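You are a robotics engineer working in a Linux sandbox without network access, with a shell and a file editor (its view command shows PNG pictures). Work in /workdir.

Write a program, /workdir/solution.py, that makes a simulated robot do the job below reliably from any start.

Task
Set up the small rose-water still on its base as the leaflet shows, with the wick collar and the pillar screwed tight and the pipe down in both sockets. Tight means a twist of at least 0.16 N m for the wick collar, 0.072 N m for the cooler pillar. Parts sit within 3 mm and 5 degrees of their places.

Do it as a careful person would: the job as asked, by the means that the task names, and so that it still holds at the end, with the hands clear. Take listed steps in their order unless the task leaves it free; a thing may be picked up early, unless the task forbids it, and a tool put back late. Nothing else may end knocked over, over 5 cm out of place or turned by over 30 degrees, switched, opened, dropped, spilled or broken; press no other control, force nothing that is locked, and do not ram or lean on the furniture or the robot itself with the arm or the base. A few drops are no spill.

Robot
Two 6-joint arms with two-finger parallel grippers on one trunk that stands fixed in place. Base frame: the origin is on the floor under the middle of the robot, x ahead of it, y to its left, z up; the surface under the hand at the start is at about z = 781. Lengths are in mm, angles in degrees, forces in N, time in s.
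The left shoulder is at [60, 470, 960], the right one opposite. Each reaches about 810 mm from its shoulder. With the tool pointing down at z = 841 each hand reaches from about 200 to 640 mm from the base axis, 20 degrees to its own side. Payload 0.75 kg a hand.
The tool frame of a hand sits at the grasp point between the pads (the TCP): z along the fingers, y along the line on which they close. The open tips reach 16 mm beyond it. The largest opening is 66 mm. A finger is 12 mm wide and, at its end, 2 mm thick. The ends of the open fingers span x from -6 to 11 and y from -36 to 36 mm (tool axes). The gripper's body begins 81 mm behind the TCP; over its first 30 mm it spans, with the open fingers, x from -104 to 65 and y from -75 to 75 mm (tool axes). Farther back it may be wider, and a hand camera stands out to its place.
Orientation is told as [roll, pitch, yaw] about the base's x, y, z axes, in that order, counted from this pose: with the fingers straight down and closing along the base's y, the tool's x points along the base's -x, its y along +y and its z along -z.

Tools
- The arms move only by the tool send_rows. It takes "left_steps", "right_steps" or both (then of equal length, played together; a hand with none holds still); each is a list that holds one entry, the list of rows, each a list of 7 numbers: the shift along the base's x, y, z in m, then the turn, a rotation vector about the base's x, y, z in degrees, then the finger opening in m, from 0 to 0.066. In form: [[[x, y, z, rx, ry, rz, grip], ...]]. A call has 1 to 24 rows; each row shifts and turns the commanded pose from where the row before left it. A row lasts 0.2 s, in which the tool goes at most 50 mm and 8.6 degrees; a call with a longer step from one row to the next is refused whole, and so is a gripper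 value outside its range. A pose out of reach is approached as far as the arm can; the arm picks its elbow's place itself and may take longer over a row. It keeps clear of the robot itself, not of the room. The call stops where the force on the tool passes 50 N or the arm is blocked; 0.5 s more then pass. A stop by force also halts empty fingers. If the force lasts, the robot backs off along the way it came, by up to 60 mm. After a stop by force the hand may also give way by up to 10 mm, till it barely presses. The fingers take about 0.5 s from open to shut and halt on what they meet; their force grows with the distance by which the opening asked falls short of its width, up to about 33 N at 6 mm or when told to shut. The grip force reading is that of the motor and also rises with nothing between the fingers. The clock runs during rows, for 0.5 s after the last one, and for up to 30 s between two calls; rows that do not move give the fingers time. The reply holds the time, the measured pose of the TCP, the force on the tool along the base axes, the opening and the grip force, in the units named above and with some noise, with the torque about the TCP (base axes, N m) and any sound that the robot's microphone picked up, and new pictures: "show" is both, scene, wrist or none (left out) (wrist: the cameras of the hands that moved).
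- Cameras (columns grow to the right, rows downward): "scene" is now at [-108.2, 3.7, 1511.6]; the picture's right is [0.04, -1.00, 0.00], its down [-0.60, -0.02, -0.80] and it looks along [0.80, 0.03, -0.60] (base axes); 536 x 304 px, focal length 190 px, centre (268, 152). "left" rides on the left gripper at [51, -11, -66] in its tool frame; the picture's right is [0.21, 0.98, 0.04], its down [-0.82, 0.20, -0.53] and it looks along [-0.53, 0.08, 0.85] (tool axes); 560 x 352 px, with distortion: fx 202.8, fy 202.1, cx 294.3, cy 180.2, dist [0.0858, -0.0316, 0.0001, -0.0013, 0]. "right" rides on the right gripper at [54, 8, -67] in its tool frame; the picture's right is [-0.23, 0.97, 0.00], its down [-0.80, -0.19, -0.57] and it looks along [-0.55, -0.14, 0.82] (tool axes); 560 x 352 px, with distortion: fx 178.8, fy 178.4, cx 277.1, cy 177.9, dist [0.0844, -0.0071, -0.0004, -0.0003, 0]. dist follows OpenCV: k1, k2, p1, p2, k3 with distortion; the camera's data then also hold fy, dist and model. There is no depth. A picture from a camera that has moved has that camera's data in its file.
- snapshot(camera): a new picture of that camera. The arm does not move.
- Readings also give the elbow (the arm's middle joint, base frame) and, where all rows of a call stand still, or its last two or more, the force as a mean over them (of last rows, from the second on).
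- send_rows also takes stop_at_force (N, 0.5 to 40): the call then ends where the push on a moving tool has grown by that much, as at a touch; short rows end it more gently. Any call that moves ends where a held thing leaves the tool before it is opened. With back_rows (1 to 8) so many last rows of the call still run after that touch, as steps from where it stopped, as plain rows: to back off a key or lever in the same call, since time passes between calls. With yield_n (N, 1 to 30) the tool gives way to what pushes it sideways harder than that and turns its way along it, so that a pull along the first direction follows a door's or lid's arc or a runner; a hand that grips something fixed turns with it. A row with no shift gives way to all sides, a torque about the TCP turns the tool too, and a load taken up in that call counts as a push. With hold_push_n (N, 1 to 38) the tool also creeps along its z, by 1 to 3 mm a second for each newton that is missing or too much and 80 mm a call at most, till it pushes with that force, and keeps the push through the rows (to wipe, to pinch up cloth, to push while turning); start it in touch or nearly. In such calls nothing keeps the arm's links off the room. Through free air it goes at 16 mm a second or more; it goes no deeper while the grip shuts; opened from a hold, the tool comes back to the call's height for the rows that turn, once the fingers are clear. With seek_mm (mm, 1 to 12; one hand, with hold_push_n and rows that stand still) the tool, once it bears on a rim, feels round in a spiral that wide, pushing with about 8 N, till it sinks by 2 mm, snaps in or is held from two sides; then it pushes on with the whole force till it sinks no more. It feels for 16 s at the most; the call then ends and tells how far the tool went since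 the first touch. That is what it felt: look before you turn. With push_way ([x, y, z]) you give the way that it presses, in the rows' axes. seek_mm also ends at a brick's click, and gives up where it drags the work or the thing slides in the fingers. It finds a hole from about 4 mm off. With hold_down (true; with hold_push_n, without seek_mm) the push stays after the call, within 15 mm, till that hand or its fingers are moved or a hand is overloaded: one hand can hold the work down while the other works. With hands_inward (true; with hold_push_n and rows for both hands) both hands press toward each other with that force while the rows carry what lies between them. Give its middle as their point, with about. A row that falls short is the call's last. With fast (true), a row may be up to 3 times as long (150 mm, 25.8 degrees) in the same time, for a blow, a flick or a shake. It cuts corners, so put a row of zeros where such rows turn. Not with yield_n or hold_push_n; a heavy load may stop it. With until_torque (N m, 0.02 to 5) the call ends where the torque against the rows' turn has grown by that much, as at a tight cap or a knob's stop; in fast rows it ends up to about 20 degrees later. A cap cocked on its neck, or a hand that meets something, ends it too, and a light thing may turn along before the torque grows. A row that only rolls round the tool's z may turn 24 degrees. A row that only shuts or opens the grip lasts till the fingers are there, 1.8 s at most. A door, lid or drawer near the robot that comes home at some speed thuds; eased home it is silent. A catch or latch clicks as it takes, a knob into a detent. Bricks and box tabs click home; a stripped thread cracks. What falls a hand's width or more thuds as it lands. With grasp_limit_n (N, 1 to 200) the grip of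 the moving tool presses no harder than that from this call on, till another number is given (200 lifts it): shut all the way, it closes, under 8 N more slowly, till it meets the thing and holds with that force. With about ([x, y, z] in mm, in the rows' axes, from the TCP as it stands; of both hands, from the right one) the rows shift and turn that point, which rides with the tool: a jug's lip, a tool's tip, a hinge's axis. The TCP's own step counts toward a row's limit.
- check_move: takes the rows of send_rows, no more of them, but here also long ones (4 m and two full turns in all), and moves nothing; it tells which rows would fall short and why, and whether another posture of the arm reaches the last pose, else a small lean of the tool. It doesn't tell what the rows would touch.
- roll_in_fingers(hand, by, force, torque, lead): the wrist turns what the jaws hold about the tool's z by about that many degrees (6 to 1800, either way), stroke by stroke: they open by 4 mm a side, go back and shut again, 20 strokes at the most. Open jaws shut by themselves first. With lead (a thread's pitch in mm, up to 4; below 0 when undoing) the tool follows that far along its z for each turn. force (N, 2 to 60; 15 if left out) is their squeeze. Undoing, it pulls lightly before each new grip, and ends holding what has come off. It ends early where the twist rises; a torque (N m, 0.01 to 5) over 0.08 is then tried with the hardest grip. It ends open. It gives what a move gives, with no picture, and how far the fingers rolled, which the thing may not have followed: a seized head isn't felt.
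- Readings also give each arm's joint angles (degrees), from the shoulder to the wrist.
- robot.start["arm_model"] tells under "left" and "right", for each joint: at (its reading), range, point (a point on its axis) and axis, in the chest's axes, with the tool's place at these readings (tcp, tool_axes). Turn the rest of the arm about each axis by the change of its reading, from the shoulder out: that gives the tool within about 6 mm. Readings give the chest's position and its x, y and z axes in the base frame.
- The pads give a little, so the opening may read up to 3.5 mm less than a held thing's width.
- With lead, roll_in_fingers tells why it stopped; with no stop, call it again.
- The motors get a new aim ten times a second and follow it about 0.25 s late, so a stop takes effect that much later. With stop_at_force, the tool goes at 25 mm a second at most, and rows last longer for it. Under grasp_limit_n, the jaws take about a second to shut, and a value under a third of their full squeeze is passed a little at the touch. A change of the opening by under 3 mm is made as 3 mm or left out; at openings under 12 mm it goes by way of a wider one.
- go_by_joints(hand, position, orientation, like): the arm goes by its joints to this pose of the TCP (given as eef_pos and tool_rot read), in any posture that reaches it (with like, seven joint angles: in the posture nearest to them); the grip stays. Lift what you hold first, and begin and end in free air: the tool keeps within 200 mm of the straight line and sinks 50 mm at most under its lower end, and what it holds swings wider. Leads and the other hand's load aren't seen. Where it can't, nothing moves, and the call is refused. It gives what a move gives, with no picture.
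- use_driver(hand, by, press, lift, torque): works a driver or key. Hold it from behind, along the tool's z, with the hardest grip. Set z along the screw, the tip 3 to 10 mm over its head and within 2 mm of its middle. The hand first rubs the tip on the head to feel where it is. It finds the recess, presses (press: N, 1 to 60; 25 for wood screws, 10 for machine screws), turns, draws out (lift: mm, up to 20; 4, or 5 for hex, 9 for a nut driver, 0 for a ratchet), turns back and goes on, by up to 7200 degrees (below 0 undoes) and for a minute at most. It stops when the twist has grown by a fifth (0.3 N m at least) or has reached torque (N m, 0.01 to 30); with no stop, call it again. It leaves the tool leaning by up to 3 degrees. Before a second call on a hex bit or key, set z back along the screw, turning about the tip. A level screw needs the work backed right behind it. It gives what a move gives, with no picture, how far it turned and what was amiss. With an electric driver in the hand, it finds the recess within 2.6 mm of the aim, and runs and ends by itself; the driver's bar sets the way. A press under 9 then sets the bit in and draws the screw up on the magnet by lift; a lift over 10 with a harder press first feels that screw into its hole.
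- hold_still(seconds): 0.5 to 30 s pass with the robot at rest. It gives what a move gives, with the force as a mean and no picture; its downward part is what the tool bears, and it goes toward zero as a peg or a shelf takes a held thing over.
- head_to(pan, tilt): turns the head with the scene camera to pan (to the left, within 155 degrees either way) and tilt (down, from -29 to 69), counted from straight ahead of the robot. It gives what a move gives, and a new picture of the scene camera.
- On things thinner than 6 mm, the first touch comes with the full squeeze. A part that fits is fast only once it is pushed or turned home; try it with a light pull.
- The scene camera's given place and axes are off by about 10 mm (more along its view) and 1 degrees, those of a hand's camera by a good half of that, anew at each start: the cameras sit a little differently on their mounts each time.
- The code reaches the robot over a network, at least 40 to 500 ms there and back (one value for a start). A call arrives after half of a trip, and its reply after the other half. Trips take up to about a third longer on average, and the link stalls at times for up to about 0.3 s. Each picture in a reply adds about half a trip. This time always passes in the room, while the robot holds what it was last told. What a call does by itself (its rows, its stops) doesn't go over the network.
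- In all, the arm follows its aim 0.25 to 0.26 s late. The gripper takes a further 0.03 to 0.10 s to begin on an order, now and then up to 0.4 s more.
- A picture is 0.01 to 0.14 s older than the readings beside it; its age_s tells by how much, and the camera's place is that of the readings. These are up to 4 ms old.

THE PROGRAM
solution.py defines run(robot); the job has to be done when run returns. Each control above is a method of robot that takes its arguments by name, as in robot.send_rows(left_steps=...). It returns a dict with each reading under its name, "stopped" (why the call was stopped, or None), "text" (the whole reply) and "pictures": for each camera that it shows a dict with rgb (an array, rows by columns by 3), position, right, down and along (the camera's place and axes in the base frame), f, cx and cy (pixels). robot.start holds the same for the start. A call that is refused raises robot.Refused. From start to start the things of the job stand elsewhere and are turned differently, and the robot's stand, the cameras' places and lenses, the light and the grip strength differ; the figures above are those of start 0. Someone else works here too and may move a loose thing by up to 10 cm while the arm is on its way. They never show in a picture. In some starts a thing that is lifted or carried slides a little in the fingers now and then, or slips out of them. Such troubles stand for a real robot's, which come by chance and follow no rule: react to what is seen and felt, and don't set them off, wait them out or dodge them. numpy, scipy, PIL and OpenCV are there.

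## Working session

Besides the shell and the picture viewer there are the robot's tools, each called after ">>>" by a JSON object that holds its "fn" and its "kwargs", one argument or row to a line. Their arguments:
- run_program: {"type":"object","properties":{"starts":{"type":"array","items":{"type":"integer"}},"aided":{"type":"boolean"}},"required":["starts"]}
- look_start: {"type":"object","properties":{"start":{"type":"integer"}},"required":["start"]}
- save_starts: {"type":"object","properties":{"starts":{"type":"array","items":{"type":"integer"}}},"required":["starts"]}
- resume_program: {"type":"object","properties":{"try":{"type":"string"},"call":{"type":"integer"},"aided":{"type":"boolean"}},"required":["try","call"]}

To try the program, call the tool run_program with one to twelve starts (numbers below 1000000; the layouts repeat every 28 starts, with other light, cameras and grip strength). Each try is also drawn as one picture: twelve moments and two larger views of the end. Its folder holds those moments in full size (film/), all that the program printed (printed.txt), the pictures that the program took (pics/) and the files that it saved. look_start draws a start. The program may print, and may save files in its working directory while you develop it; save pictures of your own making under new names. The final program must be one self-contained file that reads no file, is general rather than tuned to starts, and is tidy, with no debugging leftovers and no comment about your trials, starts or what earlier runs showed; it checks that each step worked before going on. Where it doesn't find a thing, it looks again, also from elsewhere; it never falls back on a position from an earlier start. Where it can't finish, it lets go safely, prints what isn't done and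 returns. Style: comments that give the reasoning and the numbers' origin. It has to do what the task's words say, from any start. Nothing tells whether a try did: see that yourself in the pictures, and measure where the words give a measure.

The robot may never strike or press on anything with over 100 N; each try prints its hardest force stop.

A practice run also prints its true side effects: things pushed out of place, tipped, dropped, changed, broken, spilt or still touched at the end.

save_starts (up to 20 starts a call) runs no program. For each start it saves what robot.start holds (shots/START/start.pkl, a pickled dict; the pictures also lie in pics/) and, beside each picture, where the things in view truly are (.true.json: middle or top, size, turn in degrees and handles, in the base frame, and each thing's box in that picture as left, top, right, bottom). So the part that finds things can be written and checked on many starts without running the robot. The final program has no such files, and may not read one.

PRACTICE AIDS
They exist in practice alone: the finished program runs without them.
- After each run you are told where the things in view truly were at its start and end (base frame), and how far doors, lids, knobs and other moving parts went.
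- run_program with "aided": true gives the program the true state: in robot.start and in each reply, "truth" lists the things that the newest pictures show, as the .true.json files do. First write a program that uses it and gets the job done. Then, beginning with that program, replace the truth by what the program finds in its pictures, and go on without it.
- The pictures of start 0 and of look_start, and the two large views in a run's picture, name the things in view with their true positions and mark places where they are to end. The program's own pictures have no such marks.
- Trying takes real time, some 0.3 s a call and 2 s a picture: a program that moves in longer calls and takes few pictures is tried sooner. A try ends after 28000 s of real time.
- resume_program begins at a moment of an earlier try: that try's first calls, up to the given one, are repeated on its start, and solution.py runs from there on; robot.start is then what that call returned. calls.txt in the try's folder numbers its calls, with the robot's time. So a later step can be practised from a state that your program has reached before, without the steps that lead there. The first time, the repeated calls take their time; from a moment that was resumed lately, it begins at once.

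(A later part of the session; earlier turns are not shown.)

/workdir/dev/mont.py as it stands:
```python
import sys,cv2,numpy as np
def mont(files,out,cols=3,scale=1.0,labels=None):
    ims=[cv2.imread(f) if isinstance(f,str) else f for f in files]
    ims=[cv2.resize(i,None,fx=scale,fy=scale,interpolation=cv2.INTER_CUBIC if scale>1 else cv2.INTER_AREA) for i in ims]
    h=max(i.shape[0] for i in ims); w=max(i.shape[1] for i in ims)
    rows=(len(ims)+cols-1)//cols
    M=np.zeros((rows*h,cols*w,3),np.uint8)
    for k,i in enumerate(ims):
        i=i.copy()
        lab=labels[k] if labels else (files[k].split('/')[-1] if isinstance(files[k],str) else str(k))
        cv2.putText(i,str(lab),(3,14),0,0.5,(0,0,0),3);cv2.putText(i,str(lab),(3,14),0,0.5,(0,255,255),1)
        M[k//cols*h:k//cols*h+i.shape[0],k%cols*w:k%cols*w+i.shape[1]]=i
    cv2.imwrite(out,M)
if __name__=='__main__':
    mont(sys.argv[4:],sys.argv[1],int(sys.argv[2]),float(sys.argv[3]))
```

View /workdir/dev/m1.png

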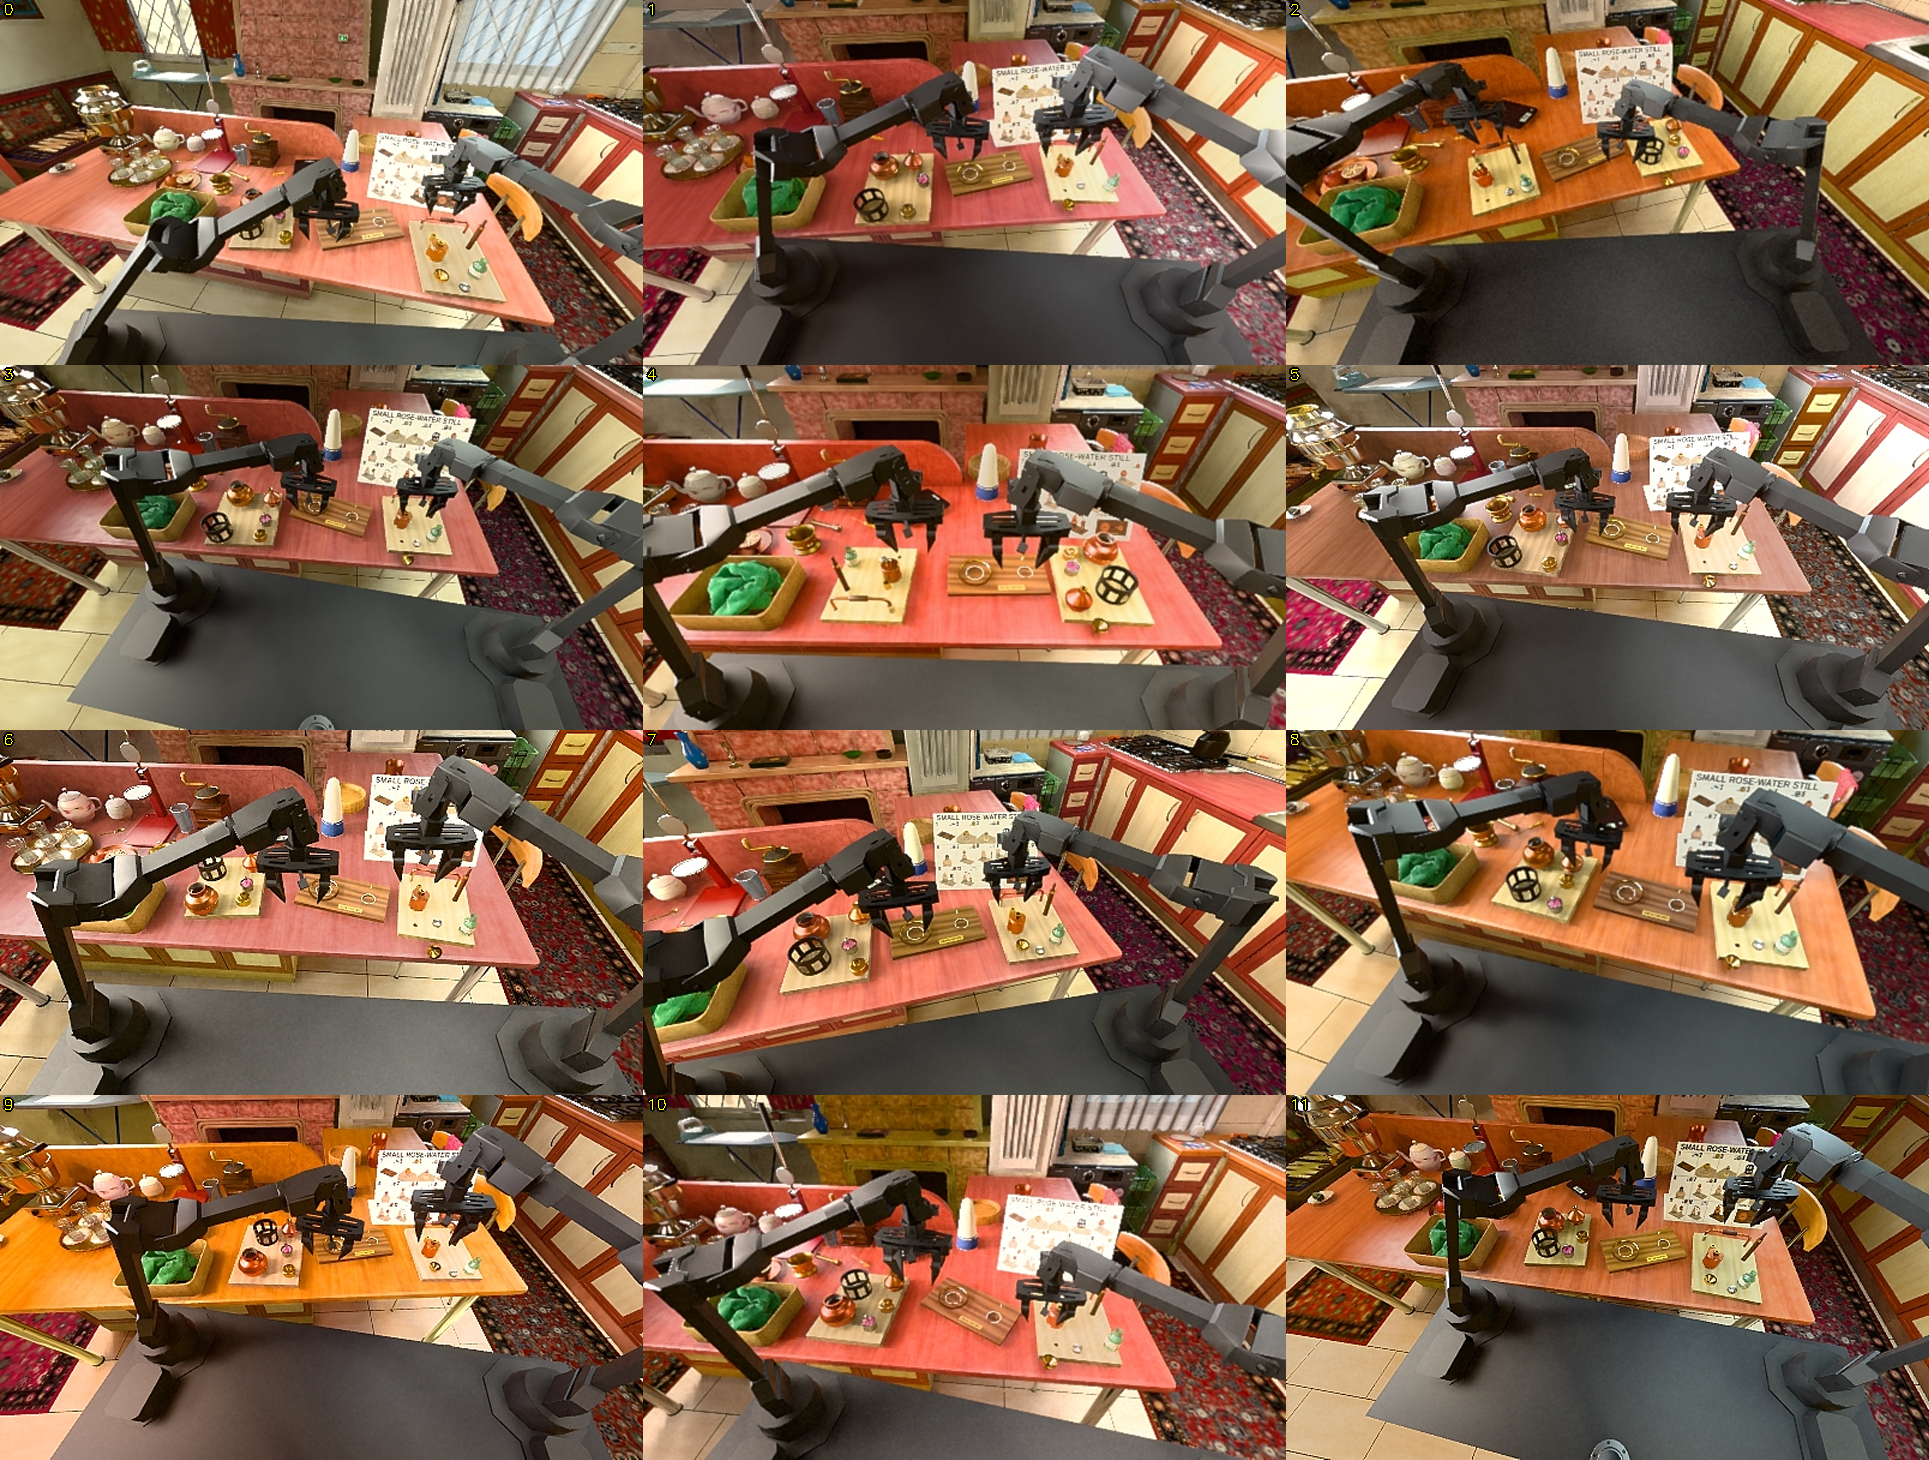

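```bash
cd /workdir && cat > solution.py <<'EOF'
import numpy as np, os, pickle, sys, time
from scipy.spatial.transform import Rotation as Ro
R0=np.diag([-1.,1,-1])
def rot(rpy): return Ro.from_euler('xyz',rpy,degrees=True).as_matrix()@R0
class B:
    def __init__(s,robot):
        s.r=robot; s.last=robot.start; s.log=[]
    def pose(s,h): return np.array(s.last[h+'_eef_pos'],float),rot(s.last[h+'_tool_rot'])
    def move(s,h,p,R,grip=66,show=None,**kw):
        p0,Ra=s.pose(h)
        d=np.array(p)-p0; rv=Ro.from_matrix(R@Ra.T).as_rotvec(degrees=True)
        n=int(max(1,np.ceil(np.linalg.norm(d)/40),np.ceil(np.linalg.norm(rv)/8)))
        rows=[[*(d/n/1000),*(rv/n),grip/1000]]*n+[[0]*6+[grip/1000]]*2
        a={h+'_steps':[[list(map(float,r)) for r in rows]]}
        if show:a['show']=show
        s.last=s.r.send_rows(**a,**kw)
        s.log.append(s.last)
        print(h,np.round(p,1),'->',s.last[h+'_eef_pos'],s.last[h+'_tool_rot'],s.last['stopped'],s.last['time_s'],s.last[h+'_contact_force'])
        return s.last
def run(robot):
    print(os.getcwd(),os.listdir('.'),sys.version,os.cpu_count())
    b=B(robot)
    r=b.move('right',[560,-370,1020],rot([0,-30,-13]),show='wrist')
    print(r['text']); print(r.keys())
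    b.move('right',[680,-395,990],rot([0,-30,-13]),show='wrist')
    b.move('right',[740,-310,1010],rot([0,-30,-13]),show='wrist')
    b.move('right',[715,-400,1010],rot([0,-30,-13]),show='wrist')
    b.move('right',[695,-500,1010],rot([0,-30,-13]),show='wrist')
    b.move('right',[650,-490,940],rot([0,-30,-13]),show='wrist')
    b.move('right',[675,-390,940],rot([0,-30,-13]),show='wrist')
    b.move('right',[700,-300,940],rot([0,-30,-13]),show='wrist')
    b.move('right',[560,-200,1000],rot([0,0,0]),show='wrist')
    b.move('right',[570,-190,880],rot([0,0,0]),show='wrist')
    b.move('right',[550,-80,880],rot([0,0,0]),show='wrist')
    b.move('right',[550,-300,1050],rot([0,0,0]),show='wrist')
    b.move('left',[500,220,1000],rot([0,0,0]),show='wrist')
    b.move('left',[470,150,920],rot([0,0,0]),show='wrist')
    b.move('left',[570,180,930],rot([0,0,0]),show='wrist')
    b.move('left',[620,300,950],rot([0,0,0]),show='wrist')
    b.move('left',[500,290,930],rot([0,0,0]),show='wrist')
    pickle.dump(b.log,open('log.pkl','wb'))
EOF
```

```text
(no output)
```

>>> {"fn": "run_program", "kwargs": {
  "starts": [0],
  "aided": true
}}

```text
start 0: the program ran to its end; ended at 32 s after 17 calls; force stops 0; side effects: none; picture: runs/004_start0/film.png
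truly, at the start (base frame, mm): still base middle [553.0, -134.0, 798.0], turned -75.0 degrees; spirit burner middle [461.0, 142.0, 821.0], turned -94.0 degrees; stove ring middle [499.0, 283.0, 837.0], turned 21.0 degrees; still pot middle [626.0, 305.0, 845.0], turned -37.0 degrees; petal basket middle [556.0, 180.0, 832.0], turned -39.0 degrees; onion head middle [650.0, 176.0, 843.0], turned 152.0 degrees; receiver bottle middle [357.0, -503.0, 842.0], turned -156.0 degrees; drip funnel middle [335.0, -381.0, 807.0], turned -140.0 degrees; cooler drum middle [442.0, -396.0, 836.0], turned -96.0 degrees; swan neck pipe middle [545.0, -466.0, 828.0], turned -96.0 degrees; wick collar middle [306.0, -447.0, 816.0], turned 9.0 degrees; cooler pillar middle [464.0, -533.0, 868.0], turned 101.0 degrees; still cooler board middle [432.0, -455.0, 806.0], turned -96.0 degrees; still pot board middle [566.0, 237.0, 791.0], turned -89.0 degrees; leaflet middle [801.0, -422.0, 914.0], turned -103.0 degrees
truly, at the end (base frame, mm): still base middle [553.0, -134.0, 798.0], turned -75.0 degrees; spirit burner middle [461.0, 142.0, 821.0], turned -94.0 degrees; stove ring middle [499.0, 283.0, 837.0], turned 21.0 degrees; still pot middle [626.0, 305.0, 845.0], turned -37.0 degrees; petal basket middle [556.0, 180.0, 832.0], turned -39.0 degrees; onion head middle [650.0, 176.0, 843.0], turned 152.0 degrees; receiver bottle middle [357.0, -503.0, 842.0], turned -156.0 degrees; drip funnel middle [335.0, -381.0, 807.0], turned -140.0 degrees; cooler drum middle [442.0, -396.0, 836.0], turned -96.0 degrees; swan neck pipe middle [545.0, -466.0, 828.0], turned -96.0 degrees; wick collar middle [306.0, -447.0, 816.0], turned 9.0 degrees; cooler pillar middle [464.0, -533.0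, 868.0], turned 101.0 degrees; still pot board middle [566.0, 237.0, 791.0], turned -89.0 degrees; still cooler board middle [432.0, -455.0, 806.0], turned -96.0 degrees; leaflet middle [801.0, -422.0, 914.0], turned -103.0 degrees; small green t-shirt middle [560.0, 615.0, 816.0], its own corners (two of the hem, then the upper outer ends) [[533.0, 571.0, 789.0], [548.0, 635.0, 788.0], [552.0, 703.0, 788.0], [588.0, 545.0, 788.0]], the middle of its top edge [582.0, 668.0, 809.0], 20% lying open
truly, parts that move: kitchen scale tare button slides from 0 (shut) to 2 (open) mm: -0 at the start, -0 to -0 on the way, -0 at the end
: [-0.1, -29.7, -12.6]
right_contact_force: [-10.8, -2.9, -3.1]
right_mean force: [-10.08, -3.04, -2.91]
right_ft_torque: [-0.02, 0.16, -0.05]
right_finger_gap: 66.0
right_grip_force: 0.0
right_joint angles: [17.0, 12.2, 0.0, 86.9, -17.4, 55.9, 36.2]
right_elbow: [176.0, -434.1, 1241.0]
right joints allow a turn about the tool's z of: [130.0, -210.0]
chest position: [-0.1, 0.0, 960.0]
chest axes: [[1.0, 0.0, 0.0], [0.0, 1.0, 0.0], [0.0, 0.0, 1.0]]
head pan, tilt: [2.1, 37.1]
dict_keys(['stopped', 'text', 'time_s', 'left_eef_pos', 'left_tool_rot', 'left_contact_force', 'left_mean force', 'left_ft_torque', 'left_finger_gap', 'left_grip_force', 'left_joint angles', 'left_elbow', 'right_eef_pos', 'right_tool_rot', 'right_contact_force', 'right_mean force', 'right_ft_torque', 'right_finger_gap', 'right_grip_force', 'right_joint angles', 'right_elbow', "right joints allow a turn about the tool's z of", 'chest position', 'chest axes', 'head pan, tilt', 'truth', 'pictures'])
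right [ 680 -395  990] -> [681.9, -396.3, 987.0] [-0.2, -30.1, -13.0] None 4.1 [-18.0, -2.5, -4.1]
right [ 740 -310 1010] -> [708.1, -355.1, 995.7] [0.0, -29.9, -13.0] None 5.5 [-7.6, -1.1, 0.0]
right [ 715 -400 1010] -> [714.8, -398.5, 1000.2] [-0.4, -29.7, -12.8] None 7.2 [-2.1, 0.1, -1.6]
right [ 695 -500 1010] -> [696.9, -500.6, 998.3] [0.4, -28.6, -13.5] None 9.1 [23.3, 0.0, 5.7]
right [ 650 -490  940] -> [648.7, -493.2, 945.1] [-0.2, -30.3, -12.7] None 10.8 [13.9, -0.6, -0.6]
right [ 675 -390  940] -> [674.4, -390.7, 958.6] [0.5, -31.8, -13.4] None 12.7 [-16.4, -3.7, -2.8]
right [ 700 -300  940] -> [701.0, -297.4, 939.3] [-0.3, -30.2, -12.5] None 14.6 [-21.8, -8.6, -3.8]
right [ 560 -200 1000] -> [617.1, -240.2, 975.5] [-0.9, -12.1, -5.4] None 16.3 [-9.5, -4.6, -1.2]
right [ 570 -190  880] -> [569.7, -190.0, 884.6] [-0.1, -0.1, 0.0] None 18.2 [-3.1, -2.0, 2.1]
right [550 -80 880] -> [561.4, -152.9, 880.1] [-0.1, 0.0, 0.3] None 19.6 [-5.8, -4.6, 0.5]
right [ 550 -300 1050] -> [555.0, -296.9, 1031.1] [-0.4, 2.1, -0.3] None 22.2 [-2.4, -0.7, -7.1]
left [ 500  220 1000] -> [496.7, 223.6, 1004.5] [-0.5, 0.4, 0.2] None 25.1 [-13.9, 6.0, -3.9]
left [470 150 920] -> [472.5, 148.7, 924.2] [-0.7, -0.5, -0.3] None 27.0 [2.5, -1.6, 4.6]
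left [570 180 930] -> [562.6, 177.1, 926.9] [0.0, -0.1, 0.1] None 28.5 [-10.8, 7.1, -0.8]
left [620 300 950] -> [593.3, 248.5, 927.3] [0.5, 1.2, 0.2] None 30.0 [-5.8, 1.9, -2.3]
left [500 290 930] -> [499.5, 292.8, 926.8] [0.3, 0.5, -0.3] None 32.1 [15.1, -6.3, 0.4]
```

```bash
cd /workdir/runs/004_start0 && ls . pics film && head -30 printed.txt && cut -c1-250 calls.txt | head -30
```

```text
.:
calls.txt
film
film.png
log.pkl
pics
printed.txt
solution.py

film:
00_0s.png
01_6s.png
02_6s.png
03_11s.png
04_11s.png
05_16s.png
06_16s.png
07_22s.png
08_22s.png
09_29s.png
10_29s.png
11_32s.png

pics:
000_left.json
000_left.png
000_right.json
000_right.png
000_scene.json
000_scene.png
001_right.json
001_right.png
002_right.json
002_right.png
003_right.json
003_right.png
005_right.json
005_right.png
006_right.json
006_right.png
007_right.json
007_right.png
009_right.json
009_right.png
010_right.json
010_right.png
011_right.json
011_right.png
013_right.json
013_right.png
014_right.json
014_right.png
015_right.json
015_right.png
017_left.json
017_left.png
018_left.json
018_left.png
019_left.json
019_left.png
021_left.json
021_left.png
022_left.json
022_left.png
/workdir/runs/004_start0 ['.link', 'solution.py', 'printed.txt', 'pics'] 3.13.15 (main, Aug  5 2026, 12:25:43) [GCC 15.3.0] 2
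right [ 560 -370 1020] -> [556.0, -369.7, 1019.5] [-0.1, -29.7, -12.6] None 2.0 [-10.8, -2.9, -3.1]
time_s: 2.0
left_eef_pos: [289.9, -2.1, 1038.9]
left_tool_rot: [0.8, 0.5, -0.1]
left_contact_force: [0.2, -1.5, 1.1]
left_mean force: [0.61, -1.65, 1.04]
left_ft_torque: [0.11, 0.0, 0.0]
left_finger_gap: 66.0
left_grip_force: 0.0
left_joint angles: [64.0, 41.4, 0.0, 30.4, 0.2, 109.0, 63.9]
left_elbow: [167.0, 251.2, 1145.0]
right_eef_pos: [556.0, -369.7, 1019.5]
right_tool_rot: [-0.1, -29.7, -12.6]
right_contact_force: [-10.8, -2.9, -3.1]
right_mean force: [-10.08, -3.04, -2.91]
right_ft_torque: [-0.02, 0.16, -0.05]
right_finger_gap: 66.0
right_grip_force: 0.0
right_joint angles: [17.0, 12.2, 0.0, 86.9, -17.4, 55.9, 36.2]
right_elbow: [176.0, -434.1, 1241.0]
right joints allow a turn about the tool's z of: [130.0, -210.0]
chest position: [-0.1, 0.0, 960.0]
chest axes: [[1.0, 0.0, 0.0], [0.0, 1.0, 0.0], [0.0, 0.0, 1.0]]
head pan, tilt: [2.1, 37.1]
dict_keys(['stopped', 'text', 'time_s', 'left_eef_pos', 'left_tool_rot', 'left_contact_force', 'left_mean force', 'left_ft_torque', 'left_finger_gap', 'left_grip_force', 'left_joint angles', 'left_elbow', 'right_eef_pos', 'right_tool_rot', 'right_contact_force', 'right_mean force', 'right_ft_torque', 'right_finger_gap', 'right_grip_force', 'right_joint angles', 'right_elbow', "right joints allow a turn about the tool's z of", 'chest position', 'chest axes', 'head pan, tilt', 'truth', 'pictures'])
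right [ 680 -395  990] -> [681.9, -396.3, 987.0] [-0.2, -30.1, -13.0] None 4.1 [-18.0, -2.5, -4.1]
right [ 740 -310 1010] -> [708.1, -355.1, 995.7] [0.0, -29.9, -13.0] None 5.5 [-7.6, -1.1, 0.0]
right [ 715 -400 1010] -> [714.8, -398.5, 1000.2] [-0.4, -29.7, -12.8] None 7.2 [-2.1, 0.1, -1.6]
right [ 695 -500 1010] -> [696.9, -500.6, 998.3] [0.4, -28.6, -13.5] None 9.1 [23.3, 0.0, 5.7]
1 2.0 s send_rows
2 4.1 s send_rows
3 5.5 s send_rows
4 7.2 s send_rows
5 9.1 s send_rows
6 10.8 s send_rows
7 12.7 s send_rows
8 14.6 s send_rows
9 16.3 s send_rows
10 18.2 s send_rows
11 19.6 s send_rows
12 22.2 s send_rows
13 25.1 s send_rows
14 27.0 s send_rows
15 28.5 s send_rows
16 30.0 s send_rows
17 32.1 s send_rows
```

View /workdir/runs/004_start0/film.png

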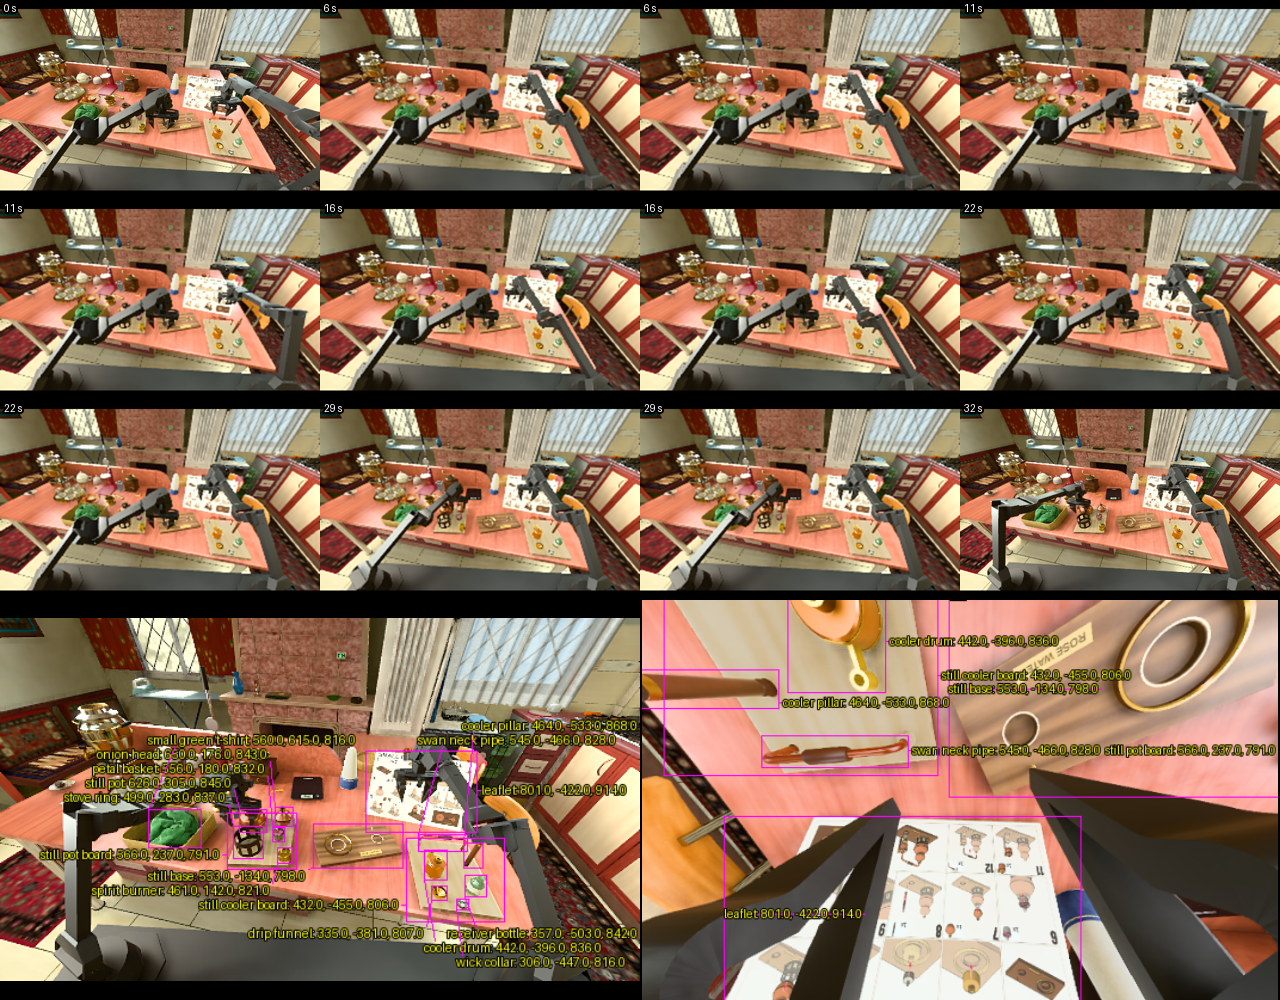

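```bash
cd /workdir/runs/004_start0 && python3 - <<'EOF'
import pickle,sys,cv2
sys.path.insert(0,'/workdir/dev')
from mont import mont
L=pickle.load(open('log.pkl','rb'))
for i in (2,8,10,15):
    print(i,{k:v for k,v in L[i].items() if k not in('text','pictures','truth')}); print(L[i]['text'][-400:])
ims=[r['pictures']['right']['rgb'][::-1,::-1,::-1].copy() for r in L[:8]]
mont(ims[:4],'/workdir/dev/m1.png',2,1.7)
mont(ims[4:8],'/workdir/dev/m2.png',2,1.7)
EOF
```

```text
2 {'stopped': None, 'time_s': 5.5, 'left_eef_pos': [290.0, -2.1, 1038.9], 'left_tool_rot': [0.8, 0.5, 0.0], 'left_contact_force': [0.9, -2.7, 0.8], 'left_ft_torque': [0.08, 0.0, 0.02], 'left_finger_gap': 66.0, 'left_grip_force': 0.1, 'left_joint angles': [64.0, 41.4, 0.0, 30.4, 0.2, 109.0, 63.9], 'left_elbow': [167.0, 251.2, 1145.0], 'right_eef_pos': [708.1, -355.1, 995.7], 'right_tool_rot': [0.0, -29.9, -13.0], 'right_contact_force': [-7.6, -1.1, 0.0], 'right_ft_torque': [0.11, -0.25, 0.06], 'right_finger_gap': 66.0, 'right_grip_force': 0.1, 'right_joint angles': [14.0, 57.0, 0.0, 14.4, -13.2, 81.7, 25.7], 'right_elbow': [336.0, -400.9, 1072.9], 'right hand out of reach, approached as far as the arm can': 'row 2 (row 2: the arm is stretched; short by 22.0 mm and 0.0 degrees)', "right joints allow a turn about the tool's z of": [150.0, -200.0], 'chest position': [-0.1, 0.0, 960.0], 'chest axes': [[1.0, 0.0, 0.0], [0.0, 1.0, 0.0], [0.0, 0.0, 1.0]], 'head pan, tilt': [2.1, 37.1]}
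[14.0, 57.0, 0.0, 14.4, -13.2, 81.7, 25.7]
right_elbow: [336.0, -400.9, 1072.9]
right hand out of reach, approached as far as the arm can: row 2 (row 2: the arm is stretched; short by 22.0 mm and 0.0 degrees)
right joints allow a turn about the tool's z of: [150.0, -200.0]
chest position: [-0.1, 0.0, 960.0]
chest axes: [[1.0, 0.0, 0.0], [0.0, 1.0, 0.0], [0.0, 0.0, 1.0]]
head pan, tilt: [2.1, 37.1]
8 {'stopped': None, 'time_s': 16.3, 'left_eef_pos': [290.0, -2.1, 1038.9], 'left_tool_rot': [0.7, 0.5, 0.0], 'left_contact_force': [1.4, -3.2, 0.5], 'left_ft_torque': [0.11, 0.02, 0.02], 'left_finger_gap': 66.0, 'left_grip_force': 0.1, 'left_joint angles': [64.0, 41.4, 0.0, 30.4, 0.2, 109.0, 63.9], 'left_elbow': [167.0, 251.2, 1145.0], 'right_eef_pos': [617.1, -240.2, 975.5], 'right_tool_rot': [-0.9, -12.1, -5.4], 'right_contact_force': [-9.5, -4.6, -1.2], 'right_ft_torque': [0.05, -0.26, 0.02], 'right_finger_gap': 66.0, 'right_grip_force': 0.1, 'right_joint angles': [24.7, 56.1, 0.0, 15.9, -6.9, 97.9, 28.6], 'right_elbow': [315.8, -352.0, 1078.1], 'right hand out of reach, approached as far as the arm can': 'row 4 (row 4: the arm is stretched; short by 36.0 mm and 7.0 degrees)', "right joints allow a turn about the tool's z of": [140.0, -200.0], 'chest position': [-0.1, 0.0, 960.0], 'chest axes': [[1.0, 0.0, 0.0], [0.0, 1.0, 0.0], [0.0, 0.0, 1.0]], 'head pan, tilt': [2.1, 37.1]}
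 [24.7, 56.1, 0.0, 15.9, -6.9, 97.9, 28.6]
right_elbow: [315.8, -352.0, 1078.1]
right hand out of reach, approached as far as the arm can: row 4 (row 4: the arm is stretched; short by 36.0 mm and 7.0 degrees)
right joints allow a turn about the tool's z of: [140.0, -200.0]
chest position: [-0.1, 0.0, 960.0]
chest axes: [[1.0, 0.0, 0.0], [0.0, 1.0, 0.0], [0.0, 0.0, 1.0]]
head pan, tilt: [2.1, 37.1]
10 {'stopped': None, 'time_s': 19.6, 'left_eef_pos': [290.0, -2.1, 1038.9], 'left_tool_rot': [0.7, 0.5, 0.0], 'left_contact_force': [1.2, -2.1, 0.7], 'left_ft_torque': [0.06, -0.01, -0.01], 'left_finger_gap': 66.0, 'left_grip_force': 0.0, 'left_joint angles': [64.0, 41.4, 0.0, 30.4, 0.2, 109.0, 63.9], 'left_elbow': [167.0, 251.2, 1145.0], 'right_eef_pos': [561.4, -152.9, 880.1], 'right_tool_rot': [-0.1, 0.0, 0.3], 'right_contact_force': [-5.8, -4.6, 0.5], 'right_ft_torque': [0.18, -0.23, -0.01], 'right_finger_gap': 66.0, 'right_grip_force': 0.0, 'right_joint angles': [32.3, 65.7, 0.0, 14.6, 0.0, 99.8, 32.0], 'right_elbow': [311.9, -310.9, 1029.1], 'right hand out of reach, approached as far as the arm can': 'row 2 (row 2: joint 2 at its end (1 is at the shoulder); short by 35.0 mm and 0.0 degrees)', "right joints allow a turn about the tool's z of": [140.0, -200.0], 'chest position': [-0.1, 0.0, 960.0], 'chest axes': [[1.0, 0.0, 0.0], [0.0, 1.0, 0.0], [0.0, 0.0, 1.0]], 'head pan, tilt': [2.1, 37.1]}
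4.6, 0.0, 99.8, 32.0]
right_elbow: [311.9, -310.9, 1029.1]
right hand out of reach, approached as far as the arm can: row 2 (row 2: joint 2 at its end (1 is at the shoulder); short by 35.0 mm and 0.0 degrees)
right joints allow a turn about the tool's z of: [140.0, -200.0]
chest position: [-0.1, 0.0, 960.0]
chest axes: [[1.0, 0.0, 0.0], [0.0, 1.0, 0.0], [0.0, 0.0, 1.0]]
head pan, tilt: [2.1, 37.1]
15 {'stopped': None, 'time_s': 30.0, 'left_eef_pos': [593.3, 248.5, 927.3], 'left_tool_rot': [0.5, 1.2, 0.2], 'left_contact_force': [-5.8, 1.9, -2.3], 'left_ft_torque': [-0.1, -0.22, 0.04], 'left_finger_gap': 66.0, 'left_grip_force': 0.0, 'left_joint angles': [22.5, 60.8, 0.0, 15.2, 0.0, 105.3, 22.7], 'left_elbow': [329.0, 358.9, 1053.9], 'left hand out of reach, approached as far as the arm can': 'row 3 (row 3: the arm is stretched; short by 22.0 mm and 0.0 degrees)', 'right_eef_pos': [555.0, -296.9, 1031.2], 'right_tool_rot': [-0.4, 2.1, -0.3], 'right_contact_force': [-2.0, -0.1, -5.2], 'right_ft_torque': [0.0, -0.29, -0.05], 'right_finger_gap': 66.0, 'right_grip_force': 0.1, 'right_joint angles': [19.1, 42.0, 0.0, 31.0, 0.4, 109.2, 19.5], 'right_elbow': [291.0, -390.3, 1143.1], "left joints allow a turn about the tool's z of": [190.0, -150.0], 'chest position': [-0.1, 0.0, 960.0], 'chest axes': [[1.0, 0.0, 0.0], [0.0, 1.0, 0.0], [0.0, 0.0, 1.0]], 'head pan, tilt': [2.1, 37.1]}
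ct_force: [-2.0, -0.1, -5.2]
right_ft_torque: [0.0, -0.29, -0.05]
right_finger_gap: 66.0
right_grip_force: 0.1
right_joint angles: [19.1, 42.0, 0.0, 31.0, 0.4, 109.2, 19.5]
right_elbow: [291.0, -390.3, 1143.1]
left joints allow a turn about the tool's z of: [190.0, -150.0]
chest position: [-0.1, 0.0, 960.0]
chest axes: [[1.0, 0.0, 0.0], [0.0, 1.0, 0.0], [0.0, 0.0, 1.0]]
head pan, tilt: [2.1, 37.1]
```

View /workdir/dev/m1.png

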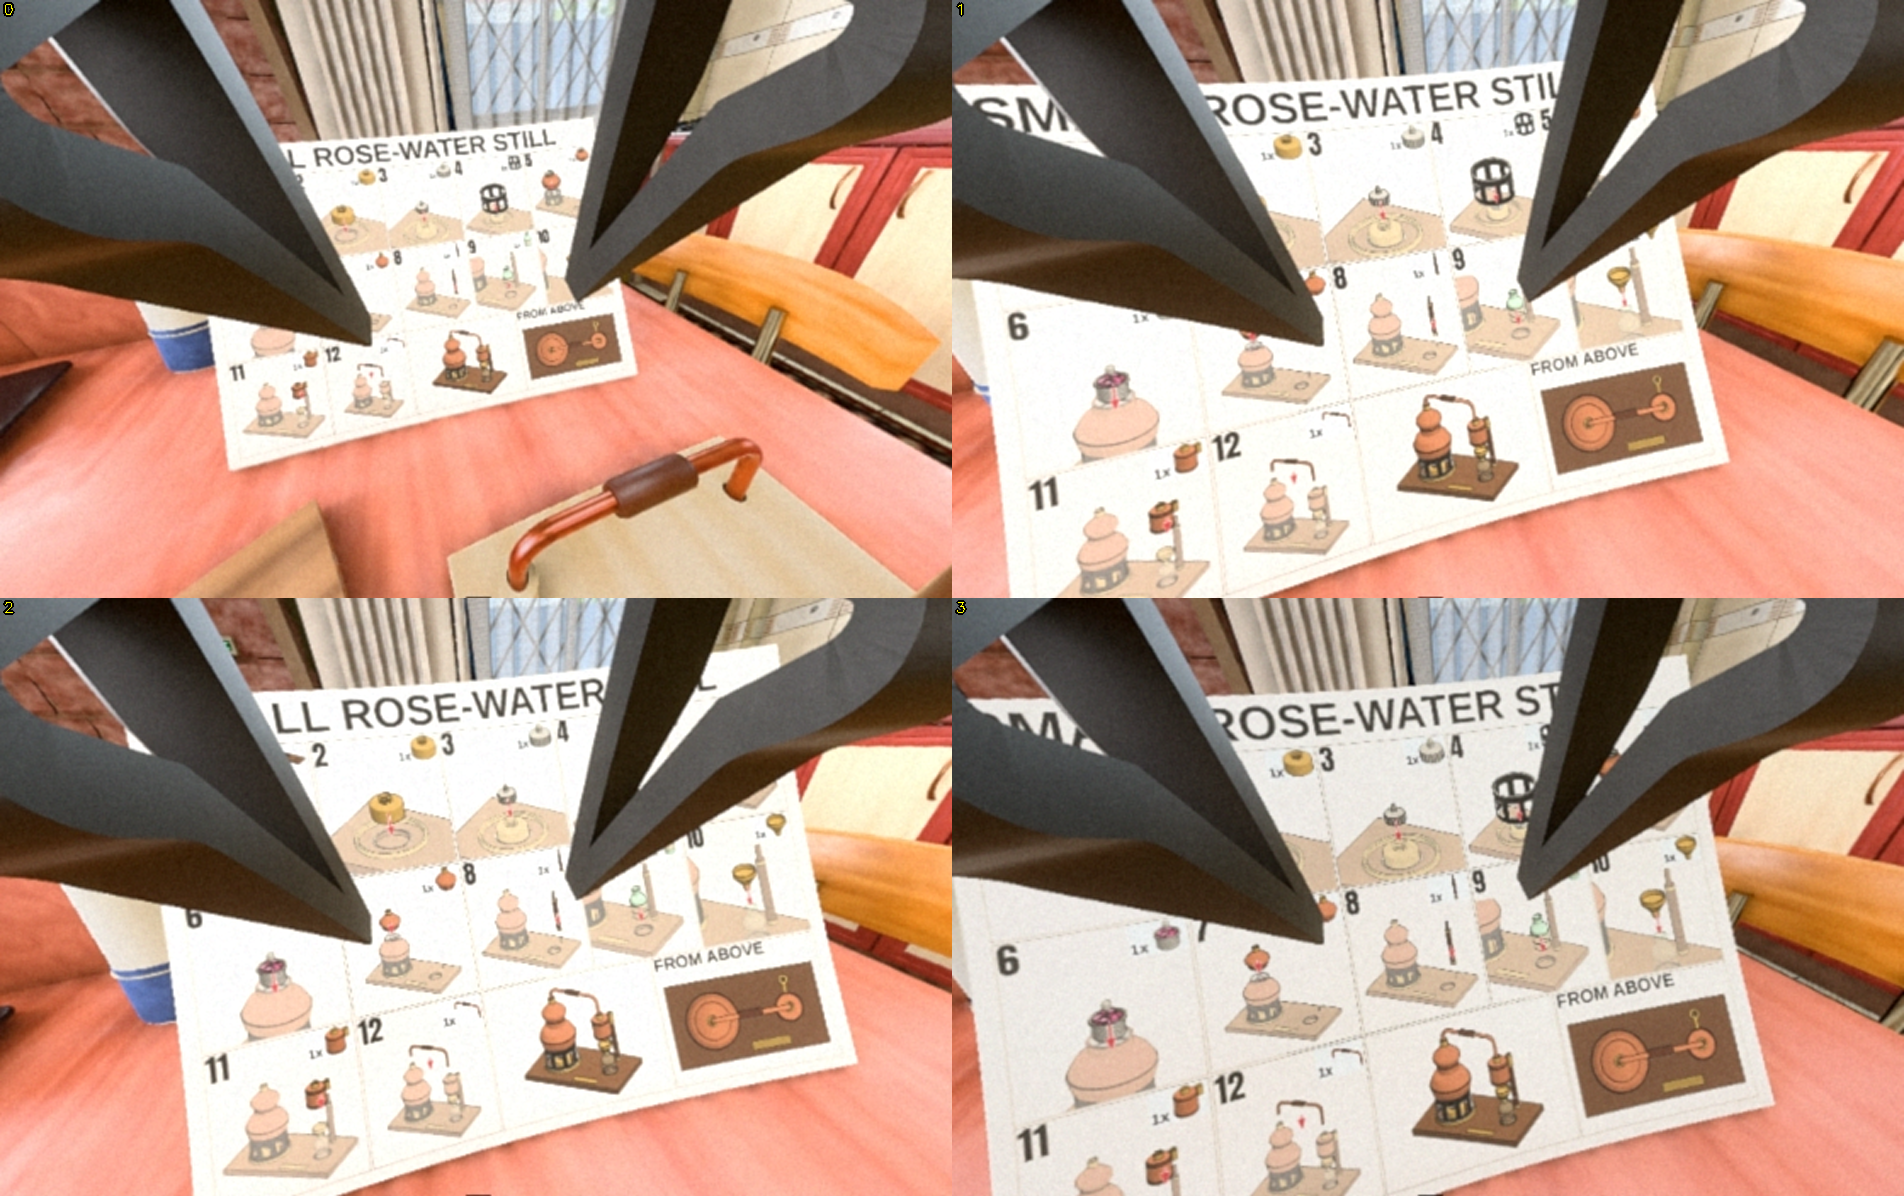

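View /workdir/dev/m2.png

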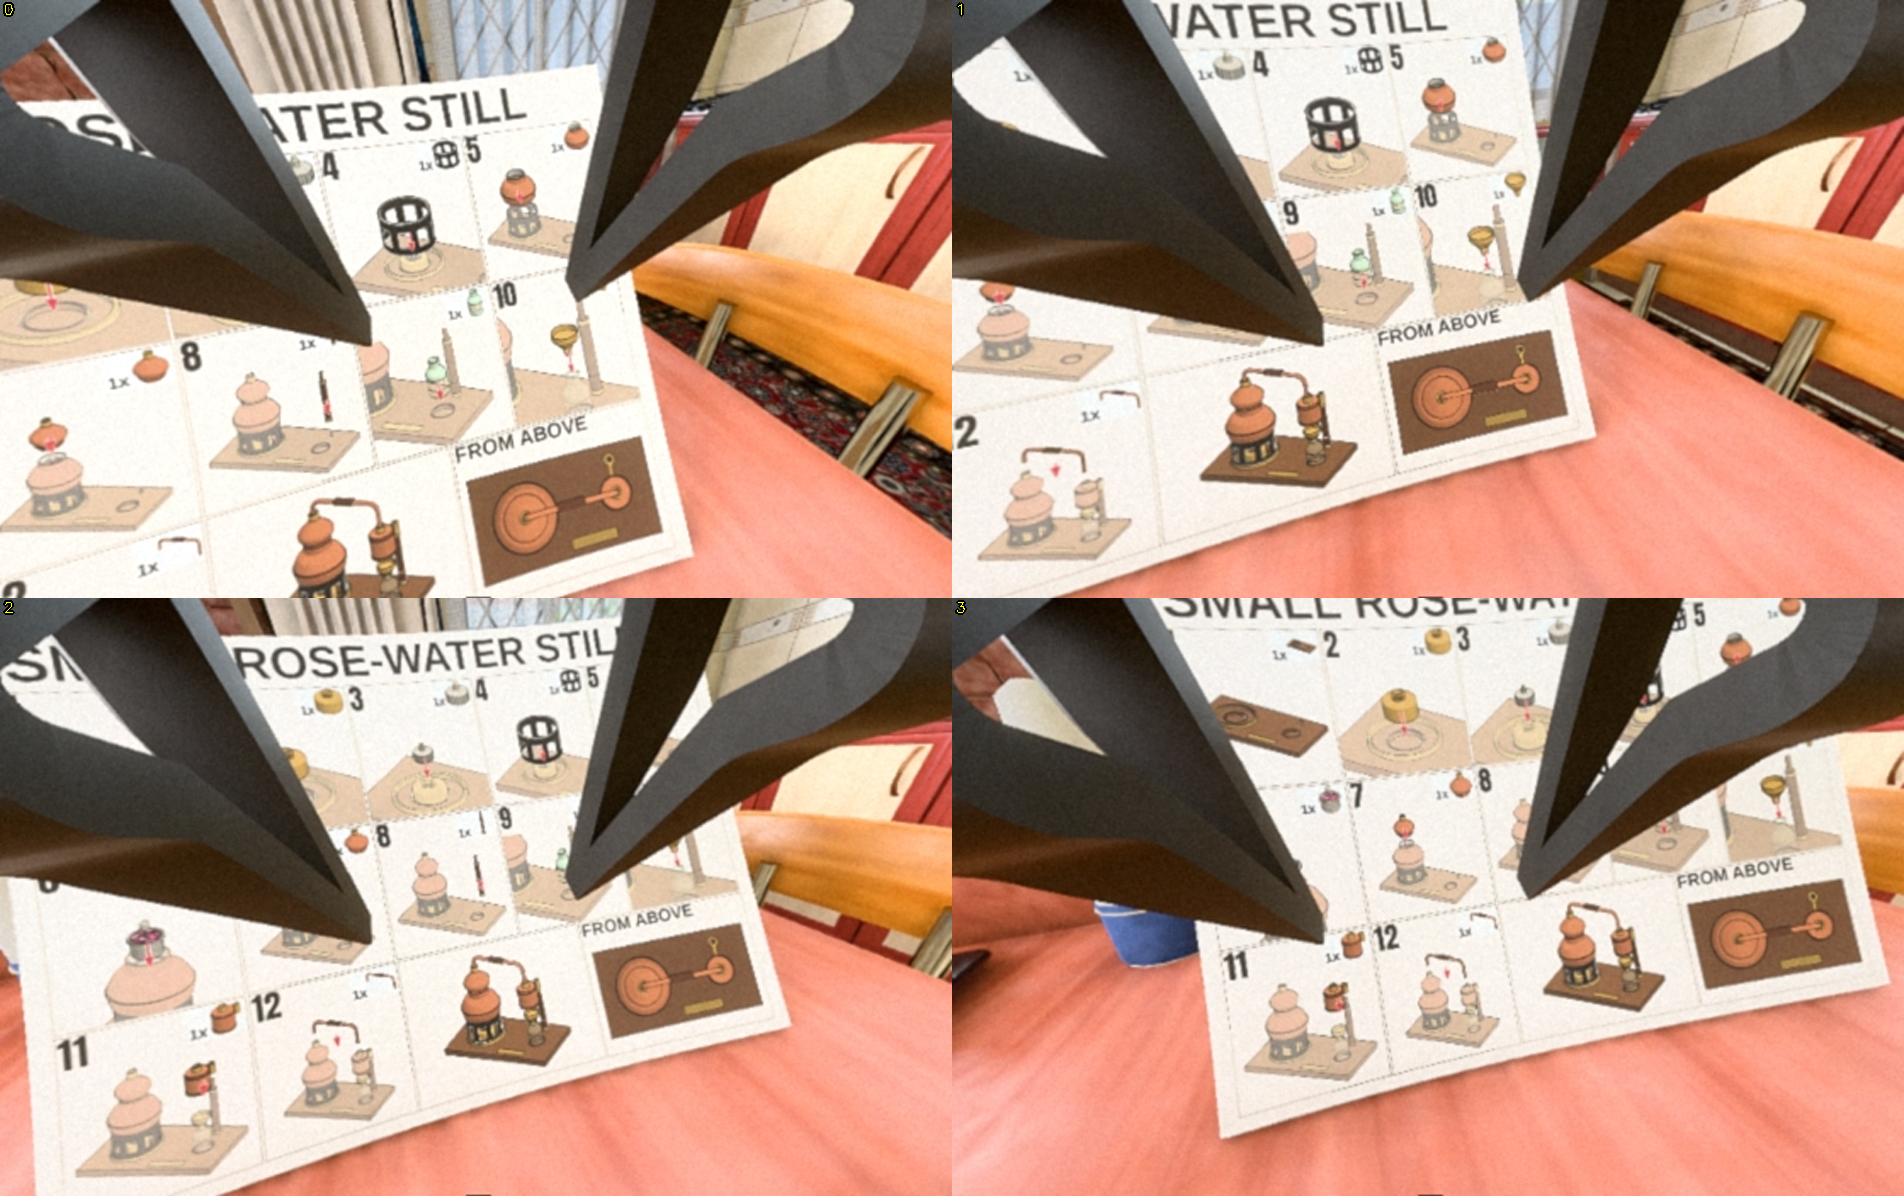

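```bash
cd /workdir/runs/004_start0 && python3 - <<'EOF'
import pickle,sys,cv2
sys.path.insert(0,'/workdir/dev')
from mont import mont
L=pickle.load(open('log.pkl','rb'))
ims=[list(r['pictures'].values())[0]['rgb'][::-1,::-1,::-1].copy() for r in L[8:]]
mont([ims[i] for i in (1,2,4,5,6,8)],'/workdir/dev/m1.png',2,1.7)
print(L[9]['truth'])
EOF
```

```text
[{'name': 'still base', 'centre': [553.0, -134.0, 798.0], 'size': [327.0, 168.0, 34.0], 'yaw': -75.0, 'tilt': 0, 'foot_top_z': [781.0, 815.0]}, {'name': 'spirit burner', 'centre': [461.0, 142.0, 821.0], 'size': [52.0, 52.0, 38.0], 'yaw': -94.0, 'tilt': 0, 'foot_top_z': [802.0, 839.0]}, {'name': 'stove ring', 'centre': [499.0, 283.0, 837.0], 'size': [101.0, 101.0, 71.0], 'yaw': 21.0, 'tilt': 0, 'foot_top_z': [802.0, 873.0]}, {'name': 'still pot', 'centre': [626.0, 305.0, 845.0], 'size': [115.0, 115.0, 87.0], 'yaw': -37.0, 'tilt': 0, 'foot_top_z': [802.0, 889.0]}, {'name': 'petal basket', 'centre': [556.0, 180.0, 832.0], 'size': [49.0, 49.0, 61.0], 'yaw': -39.0, 'tilt': 0, 'foot_top_z': [802.0, 863.0]}, {'name': 'onion head', 'centre': [650.0, 176.0, 843.0], 'size': [79.0, 79.0, 83.0], 'yaw': 152.0, 'tilt': 0, 'foot_top_z': [802.0, 885.0]}, {'name': 'receiver bottle', 'centre': [357.0, -503.0, 842.0], 'size': [42.0, 42.0, 77.0], 'yaw': -156.0, 'tilt': 0, 'foot_top_z': [803.0, 880.0]}, {'name': 'drip funnel', 'centre': [335.0, -381.0, 807.0], 'size': [44.0, 42.0, 41.0], 'yaw': -140.0, 'tilt': 0, 'foot_top_z': [787.0, 828.0]}, {'name': 'cooler drum', 'centre': [442.0, -396.0, 836.0], 'size': [57.0, 96.0, 89.0], 'yaw': -96.0, 'tilt': 0, 'foot_top_z': [791.0, 880.0]}, {'name': 'swan neck pipe', 'centre': [545.0, -466.0, 828.0], 'size': [182.0, 19.0, 85.0], 'yaw': -96.0, 'tilt': 0, 'foot_top_z': [785.0, 870.0]}, {'name': 'wick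 collar', 'centre': [306.0, -447.0, 816.0], 'size': [31.0, 30.0, 27.0], 'yaw': 9.0, 'tilt': 0, 'foot_top_z': [803.0, 830.0]}, {'name': 'cooler pillar', 'centre': [464.0, -533.0, 868.0], 'size': [18.0, 18.0, 166.0], 'yaw': 101.0, 'tilt': 0, 'foot_top_z': [785.0, 952.0]}, {'name': 'still cooler board', 'centre': [432.0, -455.0, 806.0], 'size': [238.0, 297.0, 50.0], 'yaw': -96.0, 'tilt': 0, 'foot_top_z': [781.0, 831.0]}, {'name': 'leaflet', 'centre': [801.0, -422.0, 914.0], 'size': [420.0, 193.0, 265.0], 'yaw': -103.0, 'tilt': 0, 'foot_top_z': [781.0, 1047.0]}, {'name': 'still pot board', 'centre': [566.0, 237.0, 791.0], 'size': [223.0, 290.0, 21.0], 'yaw': -89.0, 'tilt': 0, 'foot_top_z': [781.0, 802.0]}, {'name': 'sugar loaf', 'centre': [1005.0, -129.0, 895.0], 'size': [100.0, 100.0, 228.0], 'yaw': 27.0, 'tilt': 0, 'foot_top_z': [781.0, 1009.0]}]
```

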